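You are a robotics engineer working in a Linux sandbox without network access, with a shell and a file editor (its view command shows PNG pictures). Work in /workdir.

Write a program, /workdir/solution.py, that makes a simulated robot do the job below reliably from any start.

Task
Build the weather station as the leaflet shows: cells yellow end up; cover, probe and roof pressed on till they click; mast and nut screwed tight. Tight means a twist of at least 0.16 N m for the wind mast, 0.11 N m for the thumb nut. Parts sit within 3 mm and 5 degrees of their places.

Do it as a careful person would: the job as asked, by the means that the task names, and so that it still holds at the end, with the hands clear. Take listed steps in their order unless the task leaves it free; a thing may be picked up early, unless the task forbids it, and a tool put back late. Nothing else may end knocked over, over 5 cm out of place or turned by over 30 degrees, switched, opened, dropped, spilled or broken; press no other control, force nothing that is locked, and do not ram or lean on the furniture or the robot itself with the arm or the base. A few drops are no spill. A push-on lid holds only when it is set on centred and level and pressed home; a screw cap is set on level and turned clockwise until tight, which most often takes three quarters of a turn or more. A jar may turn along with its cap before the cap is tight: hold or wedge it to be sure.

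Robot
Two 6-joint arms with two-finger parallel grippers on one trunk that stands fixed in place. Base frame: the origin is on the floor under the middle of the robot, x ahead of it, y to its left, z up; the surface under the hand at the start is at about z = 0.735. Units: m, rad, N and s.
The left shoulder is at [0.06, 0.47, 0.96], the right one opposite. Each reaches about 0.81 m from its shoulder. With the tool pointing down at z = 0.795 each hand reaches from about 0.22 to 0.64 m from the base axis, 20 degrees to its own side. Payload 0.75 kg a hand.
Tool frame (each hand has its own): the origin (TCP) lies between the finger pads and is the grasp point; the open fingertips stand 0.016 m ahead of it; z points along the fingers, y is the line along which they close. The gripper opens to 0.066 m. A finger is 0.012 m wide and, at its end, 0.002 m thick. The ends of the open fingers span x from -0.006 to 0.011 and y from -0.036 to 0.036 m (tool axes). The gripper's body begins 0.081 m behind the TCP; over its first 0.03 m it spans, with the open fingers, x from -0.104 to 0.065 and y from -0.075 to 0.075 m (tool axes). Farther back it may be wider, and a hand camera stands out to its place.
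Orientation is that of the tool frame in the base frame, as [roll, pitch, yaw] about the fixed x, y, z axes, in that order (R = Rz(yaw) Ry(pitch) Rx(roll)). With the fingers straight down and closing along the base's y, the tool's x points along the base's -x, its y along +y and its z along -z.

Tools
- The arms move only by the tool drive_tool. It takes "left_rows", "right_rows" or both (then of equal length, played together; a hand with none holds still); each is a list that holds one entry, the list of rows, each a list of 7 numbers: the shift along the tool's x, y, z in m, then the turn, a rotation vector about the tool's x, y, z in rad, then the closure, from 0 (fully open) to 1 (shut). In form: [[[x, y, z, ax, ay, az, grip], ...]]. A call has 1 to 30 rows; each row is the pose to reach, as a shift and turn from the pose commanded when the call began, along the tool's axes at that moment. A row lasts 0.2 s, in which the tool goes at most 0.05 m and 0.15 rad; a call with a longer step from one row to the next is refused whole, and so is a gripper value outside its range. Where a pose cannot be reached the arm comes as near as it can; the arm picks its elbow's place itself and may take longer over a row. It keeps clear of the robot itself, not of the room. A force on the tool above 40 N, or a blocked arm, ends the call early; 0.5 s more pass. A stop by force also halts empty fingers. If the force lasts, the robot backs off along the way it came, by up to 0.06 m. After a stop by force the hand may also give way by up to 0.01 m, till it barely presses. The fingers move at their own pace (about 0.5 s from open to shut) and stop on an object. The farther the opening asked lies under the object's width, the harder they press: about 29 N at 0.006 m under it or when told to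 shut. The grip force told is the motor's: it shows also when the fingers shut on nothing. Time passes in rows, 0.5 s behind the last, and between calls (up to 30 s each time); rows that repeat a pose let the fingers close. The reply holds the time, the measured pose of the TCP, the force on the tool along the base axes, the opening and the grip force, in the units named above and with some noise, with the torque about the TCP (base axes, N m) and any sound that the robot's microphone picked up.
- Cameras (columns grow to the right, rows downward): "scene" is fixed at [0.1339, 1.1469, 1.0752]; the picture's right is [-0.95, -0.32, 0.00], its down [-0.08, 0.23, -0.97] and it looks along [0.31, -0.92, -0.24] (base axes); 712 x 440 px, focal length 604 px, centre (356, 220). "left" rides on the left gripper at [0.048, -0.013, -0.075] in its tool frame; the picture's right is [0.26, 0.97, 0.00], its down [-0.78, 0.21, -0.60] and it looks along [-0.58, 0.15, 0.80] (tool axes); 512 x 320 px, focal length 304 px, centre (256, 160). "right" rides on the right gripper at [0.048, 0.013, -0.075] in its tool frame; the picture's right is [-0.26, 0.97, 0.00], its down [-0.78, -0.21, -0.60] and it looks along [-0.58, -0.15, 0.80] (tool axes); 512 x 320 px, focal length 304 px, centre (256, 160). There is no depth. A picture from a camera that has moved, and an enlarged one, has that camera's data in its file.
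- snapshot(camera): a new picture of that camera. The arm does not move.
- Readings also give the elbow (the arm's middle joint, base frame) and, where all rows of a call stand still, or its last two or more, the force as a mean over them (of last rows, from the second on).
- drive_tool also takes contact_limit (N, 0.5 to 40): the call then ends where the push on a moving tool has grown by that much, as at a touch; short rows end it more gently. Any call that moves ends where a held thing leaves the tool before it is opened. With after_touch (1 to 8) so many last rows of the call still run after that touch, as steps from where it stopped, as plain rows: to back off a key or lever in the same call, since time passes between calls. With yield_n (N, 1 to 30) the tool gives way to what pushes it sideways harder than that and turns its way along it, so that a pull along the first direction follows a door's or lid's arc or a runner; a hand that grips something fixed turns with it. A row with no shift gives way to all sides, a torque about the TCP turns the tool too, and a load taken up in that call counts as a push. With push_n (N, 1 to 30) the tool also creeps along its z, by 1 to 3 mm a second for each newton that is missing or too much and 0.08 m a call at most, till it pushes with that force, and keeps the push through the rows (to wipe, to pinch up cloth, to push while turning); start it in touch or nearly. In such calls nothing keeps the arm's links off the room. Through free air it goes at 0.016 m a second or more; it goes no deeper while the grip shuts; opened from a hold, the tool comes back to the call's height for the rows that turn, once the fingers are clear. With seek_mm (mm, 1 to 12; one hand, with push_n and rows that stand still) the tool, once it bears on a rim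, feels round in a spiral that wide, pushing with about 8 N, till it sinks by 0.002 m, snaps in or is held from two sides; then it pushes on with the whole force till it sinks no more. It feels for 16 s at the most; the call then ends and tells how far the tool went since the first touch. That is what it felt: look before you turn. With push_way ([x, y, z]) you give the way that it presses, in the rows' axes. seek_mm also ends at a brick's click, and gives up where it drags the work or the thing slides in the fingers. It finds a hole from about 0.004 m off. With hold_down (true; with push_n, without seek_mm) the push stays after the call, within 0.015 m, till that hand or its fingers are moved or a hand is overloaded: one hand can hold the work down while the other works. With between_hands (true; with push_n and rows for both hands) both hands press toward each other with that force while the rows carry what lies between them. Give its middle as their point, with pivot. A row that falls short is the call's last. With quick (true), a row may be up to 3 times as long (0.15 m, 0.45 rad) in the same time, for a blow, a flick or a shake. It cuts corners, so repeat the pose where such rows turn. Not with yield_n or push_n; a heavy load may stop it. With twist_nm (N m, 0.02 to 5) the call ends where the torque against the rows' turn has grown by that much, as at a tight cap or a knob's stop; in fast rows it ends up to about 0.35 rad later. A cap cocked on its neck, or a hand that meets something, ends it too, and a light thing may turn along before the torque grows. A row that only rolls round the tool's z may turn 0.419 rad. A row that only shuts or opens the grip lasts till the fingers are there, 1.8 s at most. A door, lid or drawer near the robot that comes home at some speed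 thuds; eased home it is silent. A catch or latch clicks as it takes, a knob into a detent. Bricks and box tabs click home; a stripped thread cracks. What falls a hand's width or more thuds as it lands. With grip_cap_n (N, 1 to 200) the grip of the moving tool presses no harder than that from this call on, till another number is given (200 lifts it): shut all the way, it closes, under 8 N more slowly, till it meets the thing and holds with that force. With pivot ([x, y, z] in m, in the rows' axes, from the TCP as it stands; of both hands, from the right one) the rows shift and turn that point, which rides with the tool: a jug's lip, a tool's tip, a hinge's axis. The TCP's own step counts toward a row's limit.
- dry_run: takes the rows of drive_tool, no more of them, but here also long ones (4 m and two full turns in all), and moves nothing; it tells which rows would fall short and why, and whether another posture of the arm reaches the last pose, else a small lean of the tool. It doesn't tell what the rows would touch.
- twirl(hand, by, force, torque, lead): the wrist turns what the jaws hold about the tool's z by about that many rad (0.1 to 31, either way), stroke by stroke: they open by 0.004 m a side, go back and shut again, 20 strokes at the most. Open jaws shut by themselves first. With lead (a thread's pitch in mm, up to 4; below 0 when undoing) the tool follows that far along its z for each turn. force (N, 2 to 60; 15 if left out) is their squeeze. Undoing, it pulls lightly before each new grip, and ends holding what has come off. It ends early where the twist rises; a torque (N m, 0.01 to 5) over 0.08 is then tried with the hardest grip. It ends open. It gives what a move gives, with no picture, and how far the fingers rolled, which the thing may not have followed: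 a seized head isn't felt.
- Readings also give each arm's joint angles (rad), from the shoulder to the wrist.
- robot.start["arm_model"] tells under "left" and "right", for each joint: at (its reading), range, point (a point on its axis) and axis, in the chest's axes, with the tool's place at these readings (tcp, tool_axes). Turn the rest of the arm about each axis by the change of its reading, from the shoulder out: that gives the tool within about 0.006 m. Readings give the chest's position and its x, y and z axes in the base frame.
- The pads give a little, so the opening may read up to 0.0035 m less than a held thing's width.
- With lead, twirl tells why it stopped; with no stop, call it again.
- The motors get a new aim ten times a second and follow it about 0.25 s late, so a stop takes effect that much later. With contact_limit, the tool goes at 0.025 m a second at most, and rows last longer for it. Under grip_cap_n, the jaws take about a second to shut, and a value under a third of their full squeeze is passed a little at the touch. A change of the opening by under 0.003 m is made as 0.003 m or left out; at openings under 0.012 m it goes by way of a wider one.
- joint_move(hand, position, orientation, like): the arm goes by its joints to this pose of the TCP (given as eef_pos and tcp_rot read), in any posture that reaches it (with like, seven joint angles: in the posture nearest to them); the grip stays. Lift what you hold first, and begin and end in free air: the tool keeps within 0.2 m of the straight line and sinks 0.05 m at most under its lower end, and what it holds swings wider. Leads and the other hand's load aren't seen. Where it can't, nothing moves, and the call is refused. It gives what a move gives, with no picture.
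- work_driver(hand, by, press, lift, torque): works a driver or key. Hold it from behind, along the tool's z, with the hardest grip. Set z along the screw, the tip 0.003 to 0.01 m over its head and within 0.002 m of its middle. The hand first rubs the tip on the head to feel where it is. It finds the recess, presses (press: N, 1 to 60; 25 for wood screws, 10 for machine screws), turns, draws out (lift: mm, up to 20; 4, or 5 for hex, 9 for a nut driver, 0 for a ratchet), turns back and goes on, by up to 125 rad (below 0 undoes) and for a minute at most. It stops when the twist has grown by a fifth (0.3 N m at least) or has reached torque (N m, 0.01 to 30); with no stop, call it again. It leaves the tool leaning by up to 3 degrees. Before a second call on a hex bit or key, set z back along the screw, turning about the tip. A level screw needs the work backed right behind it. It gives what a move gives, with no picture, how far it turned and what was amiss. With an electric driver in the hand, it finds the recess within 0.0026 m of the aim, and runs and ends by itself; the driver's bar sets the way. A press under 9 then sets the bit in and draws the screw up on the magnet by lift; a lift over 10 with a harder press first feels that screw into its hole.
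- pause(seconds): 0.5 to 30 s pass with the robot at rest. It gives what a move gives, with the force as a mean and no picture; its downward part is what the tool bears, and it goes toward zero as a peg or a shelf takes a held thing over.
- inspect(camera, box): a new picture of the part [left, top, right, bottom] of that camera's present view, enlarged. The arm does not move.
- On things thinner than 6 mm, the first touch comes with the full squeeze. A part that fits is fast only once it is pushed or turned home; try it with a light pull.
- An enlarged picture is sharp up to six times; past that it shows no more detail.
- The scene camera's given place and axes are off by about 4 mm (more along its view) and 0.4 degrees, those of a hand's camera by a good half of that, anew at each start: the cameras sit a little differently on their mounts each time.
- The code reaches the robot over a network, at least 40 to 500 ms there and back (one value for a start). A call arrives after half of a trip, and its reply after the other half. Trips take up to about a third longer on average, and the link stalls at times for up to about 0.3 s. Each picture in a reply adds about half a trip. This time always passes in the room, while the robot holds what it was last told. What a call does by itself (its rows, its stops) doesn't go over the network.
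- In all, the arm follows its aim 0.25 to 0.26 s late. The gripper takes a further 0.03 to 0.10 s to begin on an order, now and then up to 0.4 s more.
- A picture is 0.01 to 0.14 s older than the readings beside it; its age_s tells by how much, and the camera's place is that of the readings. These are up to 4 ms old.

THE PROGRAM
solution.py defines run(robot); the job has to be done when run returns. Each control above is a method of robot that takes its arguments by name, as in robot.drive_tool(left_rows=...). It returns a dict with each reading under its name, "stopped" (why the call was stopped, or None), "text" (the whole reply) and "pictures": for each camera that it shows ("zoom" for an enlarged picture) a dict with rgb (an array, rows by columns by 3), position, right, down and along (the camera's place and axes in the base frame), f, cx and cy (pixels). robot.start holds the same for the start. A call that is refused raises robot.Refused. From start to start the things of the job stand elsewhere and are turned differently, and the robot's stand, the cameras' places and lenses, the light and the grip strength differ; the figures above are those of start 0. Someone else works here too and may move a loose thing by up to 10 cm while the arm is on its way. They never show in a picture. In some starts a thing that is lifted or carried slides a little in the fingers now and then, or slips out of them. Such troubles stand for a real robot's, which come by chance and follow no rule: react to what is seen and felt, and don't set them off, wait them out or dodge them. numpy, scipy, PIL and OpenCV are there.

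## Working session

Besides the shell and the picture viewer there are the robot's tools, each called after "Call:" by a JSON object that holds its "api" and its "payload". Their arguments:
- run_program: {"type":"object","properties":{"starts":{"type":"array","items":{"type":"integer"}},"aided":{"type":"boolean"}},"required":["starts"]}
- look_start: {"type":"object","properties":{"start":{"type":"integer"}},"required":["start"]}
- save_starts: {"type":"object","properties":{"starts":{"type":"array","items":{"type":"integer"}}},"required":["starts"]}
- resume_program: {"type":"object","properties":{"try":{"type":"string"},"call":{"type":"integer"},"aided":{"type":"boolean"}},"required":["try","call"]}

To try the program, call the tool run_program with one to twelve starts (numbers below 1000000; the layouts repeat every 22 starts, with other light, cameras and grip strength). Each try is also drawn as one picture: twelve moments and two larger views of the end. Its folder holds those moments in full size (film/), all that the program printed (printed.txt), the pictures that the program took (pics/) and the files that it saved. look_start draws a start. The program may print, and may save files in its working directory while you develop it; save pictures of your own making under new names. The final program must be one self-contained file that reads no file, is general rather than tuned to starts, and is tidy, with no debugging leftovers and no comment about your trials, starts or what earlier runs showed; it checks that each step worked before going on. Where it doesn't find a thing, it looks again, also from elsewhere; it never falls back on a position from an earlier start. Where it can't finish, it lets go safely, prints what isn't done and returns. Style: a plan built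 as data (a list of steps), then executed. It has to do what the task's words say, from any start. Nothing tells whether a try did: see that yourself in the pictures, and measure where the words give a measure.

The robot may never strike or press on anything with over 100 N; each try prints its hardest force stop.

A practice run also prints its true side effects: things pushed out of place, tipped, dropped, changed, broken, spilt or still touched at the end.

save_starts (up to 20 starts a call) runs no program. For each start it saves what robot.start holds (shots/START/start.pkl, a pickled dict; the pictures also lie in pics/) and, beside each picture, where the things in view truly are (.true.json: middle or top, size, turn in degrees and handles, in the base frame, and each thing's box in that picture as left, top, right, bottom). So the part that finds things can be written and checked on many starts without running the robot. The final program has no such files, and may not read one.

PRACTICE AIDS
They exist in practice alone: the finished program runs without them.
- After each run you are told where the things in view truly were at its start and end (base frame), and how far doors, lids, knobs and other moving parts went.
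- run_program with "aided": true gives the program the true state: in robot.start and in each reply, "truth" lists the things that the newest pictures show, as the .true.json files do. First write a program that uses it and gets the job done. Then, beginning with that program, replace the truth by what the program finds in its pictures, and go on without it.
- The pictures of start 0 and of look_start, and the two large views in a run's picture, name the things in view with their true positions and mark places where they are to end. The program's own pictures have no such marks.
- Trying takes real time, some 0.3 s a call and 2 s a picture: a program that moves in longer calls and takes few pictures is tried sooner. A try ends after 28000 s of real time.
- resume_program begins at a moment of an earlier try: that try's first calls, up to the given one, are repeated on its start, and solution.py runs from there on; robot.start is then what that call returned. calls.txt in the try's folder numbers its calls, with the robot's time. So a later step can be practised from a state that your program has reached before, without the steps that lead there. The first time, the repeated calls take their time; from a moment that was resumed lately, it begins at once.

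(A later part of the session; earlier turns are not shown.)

```bash
cd /workdir && cat src/i_bench.py src/b_shapes.py
```

```text
# --------------------------------------------------------- knowing the bench

# Poses of a hand for the survey: x, y to its own side, z, azimuth, tilt, roll.
SURVEY = [(.25, .48, 1.05, 15, -18, 0), (.34, .42, 1.07, 60, -8, 0), (.37, .52, 1.07, 0, 0, 0),
          (.50, .44, 1.05, 65, 0, 0), (.50, .52, 1.05, 0, 5, 0), (.55, .58, 1.02, 0, 0, 85),
          (.55, .42, 1.03, 0, 15, 45), (.44, .36, 1.07, -30, 15, 0), (.38, .46, 1.03, -90, 0, 0),
          (.25, .30, 1.05, 10, -20, 0), (.25, .06, 1.04, 0, -16, 0), (.36, .20, 1.08, 0, 0, -45),
          (.48, .22, 1.05, -25, 10, 0), (.54, .24, 1.01, -60, 25, -30), (.50, .12, 1.03, -10, 28, 0),
          (.44, .10, 1.08, 20, 20, 30), (.36, .06, 1.05, 0, 0, 0), (.42, .00, 1.02, -45, 25, -45),
          (.40, .22, 1.00, -80, 20, -50), (.50, .34, 1.00, 0, 0, 100)]
PARKED, JITTER = (.25, .45, 1.08, 0, 0, 0), np.array([0.03, 0.03, 0.005, 15, 4, 15])
TABLE_HEIGHT = 0.735
SPINS = {"rotor": range(12, 120, 12), "vane": range(12, 360, 12)}      # turns that these may take on the mast
# Neighbourhoods in which a part may be set down to be taken anew, and how: tip about x and y, number of yaws.
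STAGING = [(0.36, 0.0), (0.40, 0.20), (0.40, -0.20), (0.42, 0.42), (0.42, -0.42)]
STAGE_RESTS = {kind: [(0, 0, 1)] for kind in RESTS} | {
    "cell": [(0, 0, 1), (0, 90, 12)], "cover": [(0, 0, 9), (90, 0, 12), (0, 90, 12)], "probe": [(0, 90, 12)],
    "tube": [(0, 0, 1), (0, 90, 12)], "funnel": [(0, 0, 1), (0, 59, 12)], "mast": [(0, 94, 12)],
    "nut": [(0, 0, 1), (0, 90, 12)]}


def posture(arm, x, y, z, azimuth, tilt, roll):
    R = pointing(arm.side * azimuth * DEG, tilt * DEG, arm.side * roll * DEG)
    return arm.joints(pose((x, arm.side * y, z), R))


class Bench:
    """The two arms, and what is known of the things before them."""

    def __init__(self, robot):
        self.arms = [Arm(robot, name) for name in HANDS]
        self.arms[0].other, self.arms[1].other = self.arms[::-1]
        self.chance, self.surveyed = np.random.default_rng(0), False
        self.mat = self.base = None
        self.fixtures, self.loose, self.built = [], [], []

    def things(self, *without):
        return [thing for thing in [self.base] + self.fixtures + self.built + self.loose if thing not in without]

    def scene(self, viewer):
        """All that may show in a picture of this arm's camera, but for its own fingers."""
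        return self.things() + viewer.other.body()

    def room(self, arm, *without, alone=False):
        things = self.things(arm.load, *without)
        things += [thing.at(thing.T @ pose(rotation=rot_z(turn * DEG))) for thing in things
                   if thing in self.built for turn in SPINS.get(thing.kind, ())[1::2]]
        return Room(arm, self.mat, things, None if alone else arm.other)

    def rooms(self, thing):
        """For each arm, what it has to keep clear of when it handles this part."""
        return {arm: self.room(arm, thing, alone=True) for arm in self.arms}

    # Moving about

    def try_going(self, arm, q):
        """Takes an arm round all that is known to these joint angles; tells whether there was a way."""
        path = self.room(arm).route(q, self.chance) if self.base else [q]
        if path:
            arm.follow([via for via in path for _ in range(2)], 0.7 if arm.load else 1.0)
        return bool(path)

    def go(self, arm, q):
        if not (self.try_going(arm, q) or self.park(arm.other) and self.try_going(arm, q)):
            raise Trouble(f"the {arm.name} arm finds no free way")

    def park(self, arm):
        """Takes an empty hand out of the way; tells whether it is there."""
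        q = posture(arm, *PARKED)
        parked = not arm.load and (np.abs(arm.q - q).max() < 0.1 or self.try_going(arm, q))
        if parked and arm.adrift:
            arm.rebase()
        return parked

    # Looking

    def survey(self):
        """Each hand in turn takes pictures of its half of the table, from other places each time."""
        views = []
        for arm in self.arms:
            self.park(arm.other)
            self.park(arm)
            arm.open_to(FULL_OPENING)
            for place in np.array(SURVEY):
                q = posture(arm, *place + self.chance.uniform(-1, 1, 6) * JITTER * self.surveyed)
                if self.try_going(arm, q if arm.in_range(q) else posture(arm, *place)):
                    views.append(arm.look())
        self.surveyed = True
        return views

    def get_bearings(self, views):
        """Calibrates the arms, and finds the mat and the base."""
        for arm in self.arms:
            own = [view for view in views if view.arm is arm]
            seat_camera(arm, own)
            arm.gain[:] = balance(own, TABLE_HEIGHT)
            for view in own:
                arm.finish(view)
        tracks = find_tracks(views)
        calibrate(self.arms, views, tracks)
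        mat, _ = find_board(views, TABLE_HEIGHT)
        levelling = turned(np.eye(4), swing(mat.T[:3, 2], UP), mat.T[:3, 3])
        calibrate(self.arms, views, tracks, shifted(levelling, UP * (TABLE_HEIGHT + MAT_THICKNESS - mat.T[2, 3])))
        self.mat, self.base = find_board(views, TABLE_HEIGHT)
        self.fixtures = [Thing(kind, self.mat.T) for kind in HOLDERS + ["leaflet"]]

    def take_stock(self, wanted):
        """Finds the loose parts, given as a count by kind; if any is missing, it looks a second time."""
        views = self.survey()
        if self.base is None:
            self.get_bearings(views)
        self.loose = search(wanted, views, self.mat, self.things(*self.loose))
        missing = wanted - collections.Counter(thing.kind for thing in self.loose)
        if missing:
            self.loose += search(missing, views + self.survey(), self.mat, self.things())
        note("stock", len(self.loose), dict(missing), [(t.kind, round(t.rating, 2)) for t in self.loose if t.rating < 0.5])

    def viewpoints(self, arm, ball, points, elevation, side):
        """Joint angles from which the camera sees these points in a ball (middle, radius), the best first.

        The best are near and at about this elevation; if a level direction is given, they look along or against it.
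        """
        middle, radius = ball
        target, scene = Thing("ball", pose(middle), Shape(block("black", *[(-radius / MM, radius / MM)] * 3))), self.scene(arm)
        distances = 0.165 + radius + np.array([0, 0.05, 0.11, 0.18, 0.26])
        mounts = np.array([pose((0, 0, -d), rot_z(roll)) for d in distances for roll in (0, -0.6, 0.6)]) @ inv(arm.true_mount)
        rated, here = [], arm.q
        for azimuth, rise in itertools.product(np.arange(0, 360, 12) * DEG, np.array([14, 22, 31, 41, 52, 64, 80]) * DEG):
            axes = rot_z(azimuth) @ rot_y(math.pi / 2 + rise) @ rot_z(-math.pi / 2)
            qs = arm.joints(pose(middle, axes) @ mounts)
            if arm.in_range(qs).any():
                eye, unhidden = middle - distances[1] * axes[:, 2], np.ones(len(points), bool)
                for piece, T in in_line(eye, target, scene):
                    origin, local = apply(inv(T), eye), apply(inv(T), points)
                    unhidden &= (piece.entry(origin, local - origin) > 0.98) | (piece.distance(local) < MM)
                worth = 5 * unhidden.mean() - ((rise - elevation) / 0.5) ** 2 - 4 * np.repeat(distances, 3) \
                    - 0.4 * strain(qs) - 0.12 * np.abs(qs - here).max(1)
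                worth += 0 if side is None else 4 * min(abs(side @ axes[:, 2]), 0.8)
                rated += [item for item in zip(worth, qs) if arm.in_range(item[1])]
        return [q for _, q in sorted(rated, key=lambda item: -item[0])]

    def go_to_see(self, arm, ball, points, elevation, side=None):
        """Takes the camera to the best free viewpoint; returns the level direction across its line of sight."""
        if arm.width < FULL_OPENING - 4 * MM:
            arm.open_to(FULL_OPENING)
        room = self.room(arm)
        free = (q for q in self.viewpoints(arm, ball, points, elevation, side)
                if room.spare(q, FULL_OPENING, 20 * MM) >= 20 * MM)
        for q in itertools.islice(free, 4):
            if self.try_going(arm, q):
                return unit(np.cross(ball[0] - (arm.hand @ arm.true_mount)[:3, 3], UP))
        raise Trouble(f"the {arm.name} camera finds no place to look from")

    def views_of(self, arm, ball, points, elevation, side=None):
        """Two enlarged pictures of a ball, from different sides."""
        views = []
        for _ in range(2):
            side = self.go_to_see(arm, ball, points, elevation, side)
            views.append(arm.look(*ball))
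        return views

    # Places to set things down

    def stages(self, thing, rooms):
        """Sites on free ground at which this part would rest."""
        others = [t for t in self.things(thing) if t.kind != "leaflet"]
        tree = cKDTree(np.vstack([apply(t.T, t.shape.skin)[:, :2] for t in others]))
        grid = np.array(list(itertools.product(np.arange(0.30, 0.56, 0.01), np.arange(-0.55, 0.56, 0.01))))
        local = apply(inv(self.mat.T), np.c_[grid, np.zeros(len(grid))])
        inside = (self.mat.shape.points[:, :2].max(0) - np.abs(local[:, :2])).min(1)
        free = tree.query(grid)[0] - thing.shape.radius
        usable = (free > 12 * MM) & (np.abs(inside) > min(thing.shape.radius, 45 * MM) + 10 * MM)
        sites = []
        for zone in STAGING:
            worth = np.where(usable, np.minimum(free, 0.07) - 0.25 * np.linalg.norm(grid - zone, axis=1), -1)
            k = np.argmax(worth)
            place = np.r_[grid[k], self.mat.T[2, 3] - (MAT_THICKNESS if inside[k] < 0 else 0)]
            for about_x, about_y, steps in STAGE_RESTS[thing.kind] if usable[k] else ():
                for yaw in np.arange(steps) * 2 * math.pi / steps:
                    R = rot_z(yaw) @ rot_y(about_y * DEG) @ rot_x(about_x * DEG)
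                    sites.append(Site(thing.at(resting(thing.kind, R, place)), rooms, spins=True))
        return sites


# -------------------------------------------------------------------- shapes

class Piece:
    """A convex solid, or (with `facing`) a flat mark seen from that side only."""

    def __init__(self, points, colour, facing=None):
        self.points, self.colour, self.facing = np.asarray(points, float), colour, facing
        self.middle = (self.points.min(0) + self.points.max(0)) / 2
        self.radius = np.linalg.norm(self.points - self.middle, axis=1).max()
        if facing is None:
            self.hull = ConvexHull(self.points)
            self.planes = np.unique(np.round(self.hull.equations, 6), axis=0)

    def entry(self, origin, rays):
        """How far along each ray the solid begins; infinite where the ray misses it."""
        slope = rays @ self.planes[:, :3].T
        slope[np.abs(slope) < 1e-12] = 1e-12
        depth = -(self.planes[:, :3] @ origin + self.planes[:, 3]) / slope
        near, far = np.where(slope < 0, depth, 0).max(1), np.where(slope > 0, depth, np.inf).min(1)
        return np.where(near < far, near, np.inf)

    def distance(self, points):
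        return (points @ self.planes[:, :3].T + self.planes[:, 3]).max(-1)

    def skin(self, spacing):
        """Points spread over the surface."""
        points = []
        for a, b, c in self.points[self.hull.simplices]:
            n, m = (math.ceil(norm(side) / spacing) + 1 for side in (b - a, c - a))
            u, v = np.meshgrid(np.linspace(0, 1, n), np.linspace(0, 1, m))
            inside = u + v <= 1 + 1e-9
            points.append(a + np.outer(u[inside], b - a) + np.outer(v[inside], c - a))
        points = np.vstack(points)
        return points[np.unique(np.round(points / spacing), axis=0, return_index=True)[1]]


def circle(radius, z, sides=40):
    a = np.linspace(0, 2 * math.pi, sides, endpoint=False)
    return np.c_[radius * np.cos(a), radius * np.sin(a), np.full(sides, z)]


def lathe(colour, *profile, at=(0, 0, 0), axes=np.eye(3), sides=40):
    """A turned piece from (radius, height) pairs; all in mm."""
    return Piece((np.vstack([circle(r, z, sides) for r, z in profile]) @ axes.T + at) * MM, colour)


def block(colour, xs, ys, zs, axes=np.eye(3)):
    return Piece(np.array(list(itertools.product(xs, ys, zs))) @ axes.T * MM, colour)


def loft(colour, *layers):
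    """A piece through rectangles, each given as (height, x range, y range) in mm."""
    return Piece(np.array([(x, y, z) for z, xs, ys in layers for x in xs for y in ys]) * MM, colour)


def rounded(colour, half_x, half_y, corner, *profile):
    """A box with round corners from (inset, height) pairs in mm."""
    rings = [circle(corner - inset, z, 16) @ rot_z(11.25 * DEG) for inset, z in profile]
    return Piece(np.vstack([c + np.sign(c) * [half_x - corner, half_y - corner, 0] for c in rings]) * MM, colour)


def hole(radius, z, at=(0, 0, 0), facing=1):
    return Piece((circle(radius, z, 24) + at) * MM, "shade", facing * UP)


class Shape:
    def __init__(self, *pieces):
        self.pieces = pieces
        self.solids = [p for p in pieces if p.facing is None]
        self.points = np.vstack([p.points for p in self.solids])
        self.middle = (self.points.min(0) + self.points.max(0)) / 2
        self.radius = np.linalg.norm(self.points - self.middle, axis=1).max()
        self.height = self.points[:, 2].max()

    def skin(self):
        return np.vstack([p.skin(3 * MM if p.radius < 0.1 else p.radius / 25) for p in self.solids])

    def distance(self, points):
        """How far points lie outside the shape (rather too little); below zero inside."""
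        return np.min([p.distance(points) for p in self.solids], 0)


def rotor_pieces():
    yield from (lathe("black", (10.8, 0), (10.8, 30)), hole(4.6, 30))
    cup = [(13.2 * math.cos(a), 13.2 * math.sin(a) - 1.2) for a in np.radians([0, 20, 40, 60, 78])]
    for A in (rot_z(k * 120 * DEG) for k in range(3)):
        yield block("black", (9, 39), (-1.7, 1.7), (12.1, 15.5), A)
        yield lathe("black", *cup, at=A @ [50.1, 0, 13.8], axes=A @ rot_x(90 * DEG), sides=20)


def vane_pieces():
    fin = ((-51.7, 0.7), (-51.7, 12.6), (-68.6, 39), (-88, 39), (-81.7, 0.7))
    return (lathe("red", (11, 0), (11, 22.7)), hole(4.6, 22.7),
            block("red", (-51.7, 43.1), (-2.2, 2.2), (2.2, 6.7)),
            lathe("steel", (2.2, 43.1), (4.8, 47.1), (4.8, 59.7), (0.5, 78),
                  at=(0, 0, 4.5), axes=rot_y(90 * DEG), sides=16),
            Piece(np.array([(x, y, z) for x, z in fin for y in (-1, 1)]) * MM, "red"))


# The sockets' places along the base, in mm.
TEMP, HOLDER, WIND, RAIN, CELL_STEP = -110, -35, 35, 110, 9.27

# Each shape stands upright on its origin.
SHAPES = {
    "cell": Shape(lathe("black", (7, 0), (7, 35)), lathe("yellow", (7, 35), (7, 47.6))),
    "cover": Shape(rounded("blue", 23.3, 13.7, 3, (0, 0), (0, 53), (1.5, 55))),
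    "probe": Shape(lathe("red", (6.8, 10), (6.8, 70), (5.3, 72)), lathe("steel", (2.8, 0), (2.8, 10), sides=20)),
    "louvre": Shape(lathe("white", (26, 0), (26, 8.1), (9, 13)), hole(7.5, 13)),
    "roof": Shape(lathe("blue", (26, 0), (26, 11), (20, 14.5), (11, 18), (2, 19))),
    "tube": Shape(lathe("grey", (17, 0), (17, 70))),
    "funnel": Shape(lathe("black", (13.5, 0), (13.5, 8.5)),
                    lathe("black", (17.7, 8.5), (17.7, 13), (26, 21.5), (26, 31))),
    "mast": Shape(lathe("black", (13.8, 10), (13.8, 26)), lathe("steel", (9, 26), (9, 98.3)),
                  lathe("steel", (3.9, 98.3), (3.9, 168), (2.7, 170)),
                  lathe("steel", (2.3, 0), (3, 0.8), (3, 10), sides=20)),
    "rotor": Shape(*rotor_pieces()),
    "ring": Shape(lathe("white", (10.2, 0), (11, 0.8), (11, 7.2), (10.2, 8)), hole(4.3, 8)),
    "vane": Shape(*vane_pieces()),
    "nut": Shape(lathe("blue", (13, 0), (13, 13.2), (11, 16))),
    "base": Shape(rounded("grey", 150, 42.4, 4, (0, 0), (0, 24), (2, 26)),
                  lathe("black", (14.8, 26), (14.8, 37.5), at=(TEMP, 0, 0)), hole(3, 37.5, (TEMP, 0, 0)),
                  block("black", (HOLDER - 19.5, HOLDER + 19.5), (-10.3, 10.3), (26, 60)),
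                  hole(7.25, 60, (HOLDER - CELL_STEP, 0, 0)), hole(7.25, 60, (HOLDER + CELL_STEP, 0, 0)),
                  lathe("black", (14.8, 26), (14.8, 37.5), at=(WIND, 0, 0)), hole(3.9, 37.5, (WIND, 0, 0)),
                  lathe("black", (21.4, 26), (21.4, 43.5), at=(RAIN, 0, 0))),
    # The mat and what belongs to it share one origin, under the base's middle.
    "mat": Shape(block("mat", (-430, 430), (-150, 150), (-9, 0))),
    "rack": Shape(block("wood", (-337, -193), (71, 109), (0, 19))),
    "stand": Shape(block("wood", (208, 242), (-17, 17), (0, 15))),
    "peg": Shape(lathe("wood", (3.5, 0), (3.5, 14), at=(176, 105, 0), sides=8)),
    "leaflet": Shape(loft("paper", (-9, (-235, 235), (168, 337)), (270, (-235, 235), (329, 337)))),
}
MAT_THICKNESS = 9 * MM
# Parts that may stand in a holder on the mat: the holder, and the part's place there in mm.
HOMES = {"probe": ("rack", (-215, 90, 6)), "mast": ("stand", (225, 0, 5)), "vane": ("peg", (176, 105, 0))}
HOLDERS = [holder for holder, _ in HOMES.values()]

FINGER_TIP = ((16, (-1.1, 8.8), (0, 1.7)), (-44, (-21.8, 20.6), (5.4, 28.5)))
FINGER_ROOT = ((-41, (-20, 20), (5, 27)), (-48, (-22, 28), (5, 31)), (-56, (-24, 31), (5.5, 34)),
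               (-66, (-24, 30), (6, 37)), (-82, (-22, 20), (7, 42)))
HAND_BODY = (block("black", (-20, 22), (-75, 75), (-112, -80)),
             block("black", (-35, 35), (-35, 35), (-235, -105)),
             loft("black", (-85, (-104, -60), (-23, 23)), (-140, (-112, -20), (-23, 23))),
             loft("black", (-70, (40, 66), (-30, 30)), (-100, (20, 66), (-30, 30))))
LIMB = Shape(block("black", (-36, 36), (-36, 36), (-30, 330)))


def fingers(colour, width, *lofts):
    """Both fingers' pieces at an opening in mm."""
    return [loft(colour, *[(z, xs, [side * (y + width / 2) for y in ys]) for z, xs, ys in layers])
            for layers in lofts for side in (1, -1)]


@functools.cache
def hand_shape(width):
    """The gripper in its tool frame at an opening in whole mm."""
    return Shape(*fingers("black", width, FINGER_TIP, FINGER_ROOT), *HAND_BODY)


class Thing:
    """A shape at a pose T."""

    def __init__(self, kind, T, shape=None):
        self.kind, self.T, self.shape = kind, T, shape or SHAPES[kind]

    @property
    def middle(self):
        return apply(self.T, self.shape.middle)

    def at(self, T):
        return Thing(self.kind, T, self.shape)
```

```bash
cd /workdir && cat src/c_fit.py src/d_calib.py
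```

```text
# ------------------------------------------------------- pictures and fitting

def sigmoid(x):
    return 0.5 + 0.5 * np.tanh(0.5 * x)


def likeness(rgb, colour):
    """How much balanced pixels look like a colour of the kit, from 0 to 1."""
    r, g, b = np.moveaxis(np.log(rgb + 6.0), -1, 0)
    light, warm = np.log(rgb.mean(-1) + 6.0), r - b
    if colour == "blue":
        return sigmoid((-warm - 0.35) / 0.09)
    if colour == "red":
        return sigmoid((r - g - 0.60) / 0.07)
    if colour == "yellow":
        return sigmoid((g - b - 0.58) / 0.07) * sigmoid((0.42 - (r - g)) / 0.05)
    if colour == "mat":
        return sigmoid((r - g - 0.23) / 0.02) * sigmoid((0.5 - (r - g)) / 0.04) * sigmoid((warm - 0.5) / 0.05)
    if colour == "black":
        return sigmoid((math.log(68) - light) / 0.16) * sigmoid((0.5 - warm) / 0.1)
    if colour == "shade":
        return np.full(light.shape, 0.6)
    plain = sigmoid((0.21 - warm) / 0.05) * sigmoid((warm + 0.4) / 0.06)
    if colour == "white":
        return plain * sigmoid((light - math.log(115)) / 0.2)
    return plain * sigmoid((light - math.log(66)) / 0.16)


def contrast_cues(rgb, colour):
    """Measures that fall by about 1 where a part of this colour gives way to its background."""
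    r, g, b = np.moveaxis(np.log(rgb + 6.0), -1, 0)
    light, warm = np.log(rgb.mean(-1) + 6.0), r - b
    return np.array({"blue": [-warm / 0.3], "red": [(r - g) / 0.25], "yellow": [(g - b) / 0.25],
                     "black": [-(light + 0.6 * warm) / 0.5], "shade": [-light / 0.25],
                     "white": [-abs(warm) / 0.15, light / 0.4], "grey": [-abs(warm) / 0.2, light / 0.7],
                     "mat": [(r - g) / 0.12, -light / 0.4]}[colour])


class View:
    """A picture with its camera's pose, and the mask of what no hand hides."""

    def __init__(self, rgb, f, centre, T, arm=None, q=None):
        self.rgb, self.f, self.centre, self.T = np.asarray(rgb), f, np.asarray(centre, float), T
        self.arm, self.q = arm, q
        self.size = np.array(self.rgb.shape[1::-1])
        self.free = np.ones(self.rgb.shape[:2], bool)
        self.gain = np.ones(3, np.float32)

    @property
    def eye(self):
        return self.T[:3, 3]

    def project(self, points):
        local = (np.asarray(points) - self.T[:3, 3]) @ self.T[:3, :3]
        return local[..., :2] / np.maximum(local[..., 2:], 0.004) * self.f + self.centre

    def rays(self, pixels):
        return np.c_[(pixels - self.centre) / self.f, np.ones(len(pixels))] @ self.T[:3, :3].T

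    def depth(self, points):
        return (np.asarray(points) - self.T[:3, 3]) @ self.T[:3, 2]

    def may_show(self, thing):
        depth = self.depth(thing.middle)
        return depth > 0.03 and (np.abs(self.project(thing.middle) - self.size / 2)
                                 < self.size / 2 + 1.3 * thing.shape.radius * self.f / depth).all()

    def shows(self, pixels):
        """Whether pixels lie in the picture, clear of the hands."""
        inside = ((pixels >= 1) & (pixels < self.size - 1)).all(-1)
        u, v = np.moveaxis(np.clip(pixels, 0, self.size - 1).astype(int), -1, 0)
        return inside & self.free[v, u]

    def colours(self, pixels):
        """The balanced colours at a two-dimensional array of pixels."""
        return cv2.remap(self.rgb, (pixels - 0.5).astype(np.float32), None, cv2.INTER_LINEAR,
                         borderMode=cv2.BORDER_REPLICATE) * self.gain

    def cover(self, point_sets, grow=0):
        """The mask of the pixels that these convex point sets cover."""
        mask = np.zeros(self.free.shape, np.uint8)
        for points in point_sets:
            if self.depth(points).max() > 0.01:
                corners = np.clip(self.project(points) - 0.5, -30000, 30000) * 16
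                cv2.fillConvexPoly(mask, cv2.convexHull(corners.astype(np.int32)), 1, shift=4)
        if grow:
            return cv2.distanceTransform(1 - mask, cv2.DIST_L2, 3) <= grow
        return mask > 0


def in_line(eye, thing, others):
    """The (piece, pose) pairs of other things that show close to this thing, as seen from a point."""
    sight, found = thing.middle - eye, []

    def close(middle, radius):
        offset = middle - eye
        angle = math.acos(max(-1.0, min(1.0, unit(offset) @ unit(sight))))
        return angle < 1.1 * (radius / norm(offset) + thing.shape.radius / norm(sight))

    def carries_camera(other):
        return other.kind == "hand" and other.shape.distance(apply(inv(other.T), eye)) < 12 * MM

    for other in others:
        if other is not thing and close(other.middle, other.shape.radius) and not carries_camera(other):
            found += [(p, other.T) for p in other.shape.solids if close(apply(other.T, p.middle), p.radius)]
    return found


def outline(view, thing, around, count=90):
    """Points on the thing's visible contours: places, outward normals, piece numbers."""
    eye, shape, found = view.eye, thing.shape, []
    spacing = np.clip(6 * shape.radius * view.f / view.depth(thing.middle) / count, 2, 14)
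    for number, piece in enumerate(shape.pieces):
        points = apply(thing.T, piece.points)
        if piece.facing is not None and unit(eye - points[0]) @ thing.T[:3, :3] @ piece.facing < 0.3:
            continue
        pixels = view.project(points)
        first = cv2.convexHull(pixels.astype(np.float32), returnPoints=False)[:, 0]
        second = np.roll(first, -1)
        sides = pixels[second] - pixels[first]
        lengths = np.linalg.norm(sides, axis=1) + 1e-9
        ends = np.cumsum(lengths)
        along = np.arange(spacing / 2, ends[-1], spacing)
        k = np.searchsorted(ends, along)
        share = (1 - (ends[k] - along) / lengths[k])[:, None]
        found.append(np.c_[points[first[k]] * (1 - share) + points[second[k]] * share,
                           sides[k][:, ::-1] * [1, -1] / lengths[k, None], np.full(len(k), number)])
    found = np.vstack(found)
    found = found[view.shows(view.project(found[:, :3]))]
    places, normals, numbers = found[:, :3], found[:, 3:5], found[:, 5].astype(int)
    colours = np.array([p.colour for p in shape.pieces])[numbers]
    depth = view.depth(places)
    rays = view.rays(view.project(places) + normals * np.maximum(1.0, 0.3 * MM * view.f / depth)[:, None])
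    visible = np.ones(len(places), bool)
    for piece, T in [(p, thing.T) for p in shape.solids] + around:
        entry = piece.entry((eye - T[:3, 3]) @ T[:3, :3], rays @ T[:3, :3])
        visible &= (entry > depth - 1.5 * MM) & ~(np.isfinite(entry) & (colours == piece.colour))
    return places[visible], normals[visible], numbers[visible]


def find_edges(view, pixels, normals, colours, reach):
    """Searches along each normal for the edge of that colour: offsets in pixels, and weights."""
    step, side = max(0.5, reach / 12), 4
    count = math.ceil(reach / step) + side + 1
    offsets = np.arange(-count, count + 1) * step
    line = pixels[:, None] + offsets[None, :, None] * normals[:, None]
    across = normals[:, None, ::-1] * [1, -1] * step
    rgb = sum(view.colours(line + k * across) for k in (-1.5, 0, 1.5)) / 3
    level = np.sqrt(rgb + 8.0)
    level = np.concatenate([level, 1.5 * (level[..., :1] - level[..., 2:])], -1)
    slope = np.linalg.norm(ndimage.gaussian_filter1d(level, 1.0, axis=1, order=1), axis=2)
    fitting = np.full(slope.shape, 0.6)
    for colour in set(colours) - {"steel"}:
        smooth = ndimage.uniform_filter1d(rgb[colours == colour], 3, axis=1)
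        cue, like = contrast_cues(smooth, colour), likeness(smooth, colour)
        drop = (np.roll(cue, side - 1, 2) - np.roll(cue, 1 - side, 2)).max(0).clip(0, 1)
        fitting[colours == colour] = drop * (0.35 + 0.65 * np.roll(like, side - 1, 1)) \
            * (1 - 0.7 * np.roll(like, 1 - side, 1))
    peak = (slope >= np.roll(slope, 1, 1)) & (slope >= np.roll(slope, -1, 1)) & (np.abs(offsets) <= reach)
    clear = ndimage.minimum_filter1d(view.shows(line), 2 * side - 1, axis=1)
    strength = slope / (slope + 0.25) * fitting * peak * clear
    best = np.argmax(strength * np.exp(-0.5 * (offsets / reach) ** 2), 1).clip(1, len(offsets) - 2)
    rows = np.arange(len(best))
    a, b, c = (slope[rows, best + k] for k in (-1, 0, 1))
    fine = np.clip(0.5 * (a - c) / np.minimum(a - 2 * b + c, -1e-6), -0.5, 0.5)
    weight = strength[rows, best]
    return offsets[best] + fine * step, np.where(weight > 0.08, weight, 0.0)


def belief(thing, shift, turn, axes=np.eye(3)):
    """A prior for fit(): the present pose, with its spread along and about the given axes."""
    frame = np.kron(np.eye(2), axes)
    spread = np.r_[np.broadcast_to(shift, 3), np.broadcast_to(turn, 3)]
    return thing.T.copy(), frame @ np.diag(spread ** -2.0) @ frame.T


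def fit(beliefs, views, scene=(), reaches=(3, 2, 1.2, 0.8), wobble=0.4 * MM, riders=()):
    """Moves things until their contours lie on the pictures' edges.

    `beliefs` maps each thing to its prior, `reaches` are the search widths in mm,
    and each picture may shift as a whole by about `wobble`.  The `riders` move with
    the first thing and lend it their contours.  Returns, for each thing, the share
    of its contour points that found an edge, and their number.
    """
    things = list(beliefs)
    scene = things + [t for t in scene if t not in beliefs]
    members = list(enumerate(things)) + [(0, rider) for rider in riders]
    size, slips = 6 * len(things) + 2 * len(views), np.zeros((len(views), 2))
    for reach in np.array(reaches) * MM:
        terms = []
        for (i, thing), (j, view) in itertools.product(members, enumerate(views)):
            if not view.may_show(thing):
                continue
            places, normals, numbers = outline(view, thing, in_line(view.eye, thing, scene))
            if len(places) < 4:
                continue
            scale = view.f / view.depth(thing.middle)
            pixels, wide = view.project(places), max(reach * scale, 1.6)
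            colours = np.array([p.colour for p in thing.shape.pieces])[numbers]
            offsets, weights = find_edges(view, pixels + slips[j] * scale, normals, colours, wide)
            back = np.c_[normals, -((pixels - view.centre) * normals).sum(1) / view.f] @ view.T[:3, :3].T
            back *= (view.f / view.depth(places))[:, None]
            J = np.zeros((len(places), size))
            J[:, 6 * i:6 * i + 6] = np.c_[back, np.cross(places - things[i].middle, back)]
            J[:, size - 2 * len(views) + 2 * j:][:, :2] = normals * scale
            noise = math.hypot(0.3, 0.08 * MM * scale) * math.sqrt(max(1.0, len(places) / 12))
            terms.append((i, J, offsets, weights / noise ** 2, max(0.25 * wide, 0.6), scale))
        H0, g0 = np.zeros((size, size)), np.zeros(size)
        for i, thing in enumerate(things):
            T, stiffness = beliefs[thing]
            centre = pose(thing.shape.middle)
            H0[6 * i:6 * i + 6, 6 * i:6 * i + 6] = stiffness
            g0[6 * i:6 * i + 6] = stiffness @ difference(thing.T @ centre, T @ centre)
        rest = np.arange(6 * len(things), size)
        H0[rest, rest], g0[rest] = wobble ** -2, -slips.ravel() * wobble ** -2
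        step = np.zeros(size)
        for soft in (4, 2, 1, 1, 1):
            H, g = H0.copy(), g0.copy()
            for _, J, offsets, weights, width, _ in terms:
                w = weights / (1 + ((offsets - J @ step) / (soft * width)) ** 2) ** 2
                H, g = H + J.T * w @ J, g + J.T * w @ offsets
            step = np.linalg.solve(H, g)
        for i, thing in members[::-1]:
            thing.T = shifted(turned(thing.T, step[6 * i + 3:6 * i + 6], things[i].middle), step[6 * i:6 * i + 3])
        slips += step[rest].reshape(-1, 2)
    support = {}
    for i, thing in enumerate(things):
        hits = [(weights > 0) & (np.abs(offsets - J @ step) < max(0.9, 0.45 * MM * scale))
                for k, J, offsets, weights, _, scale in terms if k == i]
        hits = np.concatenate(hits) if hits else np.zeros(1, bool)
        support[thing] = float(hits.mean()), int(hits.sum())
    return support


# --------------------------------------------------------------- calibration

def find_tracks(views):
    """Features that several views share, as lists of (view index, ray)."""
    sift, found = cv2.SIFT_create(nfeatures=700, contrastThreshold=0.025), []
    for view in views:
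        grey = cv2.cvtColor(view.rgb, cv2.COLOR_RGB2GRAY)
        grey = cv2.resize(grey, None, fx=2, fy=2, interpolation=cv2.INTER_CUBIC)
        free = cv2.resize(view.free.astype(np.uint8), grey.shape[::-1])
        keys, traits = sift.detectAndCompute(grey, cv2.erode(free, np.ones((13, 13))))
        pixels = (np.array([k.pt for k in keys]).reshape(-1, 2) + 0.25) / 2
        found.append(((pixels - view.centre) / view.f, traits))
    parent, matcher = {}, cv2.BFMatcher()

    def root(node):
        while parent.setdefault(node, node) != node:
            parent[node] = node = parent[parent[node]]
        return node

    for i, j in itertools.combinations(range(len(views)), 2):
        (rays_i, traits_i), (rays_j, traits_j) = found[i], found[j]
        if min(len(rays_i), len(rays_j)) < 15 or views[i].T[:3, 2] @ views[j].T[:3, 2] < 0.7:
            continue
        pairs = np.array([(a.queryIdx, a.trainIdx) for a, b in matcher.knnMatch(traits_i, traits_j, k=2)
                          if a.distance < 0.65 * b.distance])
        if len(pairs) < 12:
            continue
        _, good = cv2.findEssentialMat(rays_i[pairs[:, 0]], rays_j[pairs[:, 1]], np.eye(3),
                                       cv2.RANSAC, 0.995, 0.7 / views[i].f)
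        if good is not None and good.sum() >= 10:
            for a, b in pairs[good.ravel() > 0]:
                parent[root((i, a))] = root((j, b))
    groups = {}
    for node in list(parent):
        groups.setdefault(root(node), []).append(node)
    return [[(i, found[i][0][k]) for i, k in group] for group in groups.values()
            if 3 <= len(group) == len({i for i, _ in group})]


def triangulate(rays):
    """The point nearest to (origin, direction) rays."""
    A, b = np.eye(3) * 1e-9, np.zeros(3)
    for origin, direction in rays:
        M = np.eye(3) - np.outer(unit(direction), unit(direction))
        A, b = A + M, b + M @ origin
    return np.linalg.solve(A, b)


def seat_camera(arm, views):
    """Finds where the camera sits on its hand from the fingertips that all views show."""
    mean = View(np.mean([v.rgb for v in views], 0, np.float32), views[0].f, views[0].centre, arm.mount)
    ends = [p.points[p.points[:, 2] > 0] for p in fingers("shade", arm.width / MM, FINGER_TIP)]
    mean.free = mean.cover(ends, grow=60)
    tips = Thing("fingers", np.eye(4), Shape(*fingers("shade", arm.width / MM, FINGER_TIP)))
    support, _ = fit({tips: belief(tips, 4 * MM, 0.003)}, [mean], (), (7, 5, 3, 2, 1, 0.6), 1e-6)[tips]
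    if support < 0.6:
        raise Trouble(f"the {arm.name} camera does not show its fingertips")
    arm.mount = inv(tips.T) @ arm.mount


def calibrate(arms, views, tracks, levelling=None):
    """Bundle adjustment: finds each arm's joint offsets, and moves the views to their true places.

    `levelling` is a motion of the whole scene after which the features' heights are right.
    """
    points = np.array([triangulate([(views[i].T[:3, 3], views[i].T[:3, :3] @ np.r_[ray, 1]) for i, ray in t])
                       for t in tracks]).reshape(-1, 3)
    keep = (points[:, 2] > 0.6) & (points[:, 2] < 1.1) & (np.abs(points[:, :2]).max(1) < 1.2)
    tracks, points = [t for t, k in zip(tracks, keep) if k], points[keep]
    if len(tracks) < 100:
        raise Trouble("the survey pictures share too few features to calibrate the arms")
    of_view = np.array([i for t in tracks for i, _ in t])
    of_point = np.array([j for j, t in enumerate(tracks) for _ in t])
    seen = np.array([ray for t in tracks for _, ray in t])
    n, m, f = len(views), len(tracks), views[0].f
    cameras = np.array([view.T for view in views])
    heights = None if levelling is None else apply(levelling, points)[:, 2]
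    spread = np.r_[0.02, 0.02, 0.02, 0.06, 0.06, 0.1, [0.3 * MM] * 3, [0.005] * 3]
    errors = np.array([arm.errors for arm in arms])
    stiffness = np.r_[[0.3 * MM] * 3, [0.05 * DEG] * 3] ** -2.0
    size = 6 * n + errors.size

    for turn in range(0 if heights is None else 14, 24):
        R, offset = cameras[of_view, :3, :3], points[of_point] - cameras[of_view, :3, 3]
        local = np.einsum("nji,nj->ni", R, offset)
        miss = (local[:, :2] / local[:, 2:] - seen) * f
        weight = 1 / (1 + (miss ** 2).sum(1) / max(0.4, 12 * 0.78 ** turn) ** 2) / 0.5 ** 2
        lens = np.zeros((len(seen), 2, 3))
        lens[:, 0, 0] = lens[:, 1, 1] = f / local[:, 2]
        lens[:, :, 2] = -f * local[:, :2] / local[:, 2:] ** 2
        by_point = lens @ R.transpose(0, 2, 1)
        by_camera = np.concatenate([-by_point, by_point @ skew(offset)], 2)
        wp = by_point.transpose(0, 2, 1) * weight[:, None, None]
        wc = by_camera.transpose(0, 2, 1) * weight[:, None, None]
        Hp, gp, mixed = np.tile(100 * np.eye(3), (m, 1, 1)), np.zeros((m, 3)), np.zeros((n, m, 6, 3))
        np.add.at(Hp, of_point, wp @ by_point)
        np.add.at(gp, of_point, (wp @ miss[..., None])[..., 0])
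        if heights is not None:
            firmness = 1 / ((2 * MM) ** 2 + (points[:, 2] - heights) ** 2)
            Hp[:, 2, 2] += firmness
            gp[:, 2] += firmness * (points[:, 2] - heights)
        mixed[of_view, of_point] = wc @ by_point
        Hp = np.linalg.inv(Hp)
        reduced = (mixed @ Hp).transpose(0, 2, 1, 3).reshape(6 * n, -1)
        mixed = mixed.transpose(0, 2, 1, 3).reshape(6 * n, -1)
        H, g = np.zeros((size, size)), np.zeros(size)
        H[:6 * n, :6 * n], g[:6 * n] = -reduced @ mixed.T, -reduced @ gp.ravel()
        H[6 * n:, 6 * n:] = np.diag(np.tile(spread ** -2.0, len(arms)))
        g[6 * n:] = (errors / spread ** 2).ravel()
        for i, view in enumerate(views):
            own, mine, a = np.arange(6 * i, 6 * i + 6), of_view == i, arms.index(view.arm)
            H[np.ix_(own, own)] += (wc[mine] @ by_camera[mine]).sum(0)
            g[own] += (wc[mine] @ miss[mine][..., None]).sum(0).ravel()
            model = view.arm.camera_at(view.q, errors[a])
            slopes = [difference(model, view.arm.camera_at(view.q, errors[a] + d)) / 1e-4
                      for d in 1e-4 * np.eye(len(spread))]
            J = np.c_[np.eye(6), -np.array(slopes).T]
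            both = np.r_[own, 6 * n + a * len(spread) + np.arange(len(spread))]
            H[np.ix_(both, both)] += J.T * stiffness @ J
            g[both] += J.T * stiffness @ difference(model, cameras[i])
        step = -np.linalg.solve(H, g)
        points -= (Hp @ (gp + (mixed.T @ step[:6 * n]).reshape(m, 3))[..., None])[..., 0]
        errors += step[6 * n:].reshape(errors.shape)
        for T, d in zip(cameras, step[:6 * n].reshape(n, 6)):
            T[:] = pose(T[:3, 3] + d[:3], rot(d[3:]) @ T[:3, :3])
    if np.median(np.linalg.norm(miss, axis=1)) > 0.8:
        raise Trouble("the arms' calibration did not settle")
    for arm, error in zip(arms, errors):
        arm.errors = error
    for view, T in zip(views, cameras):
        view.T = T
```

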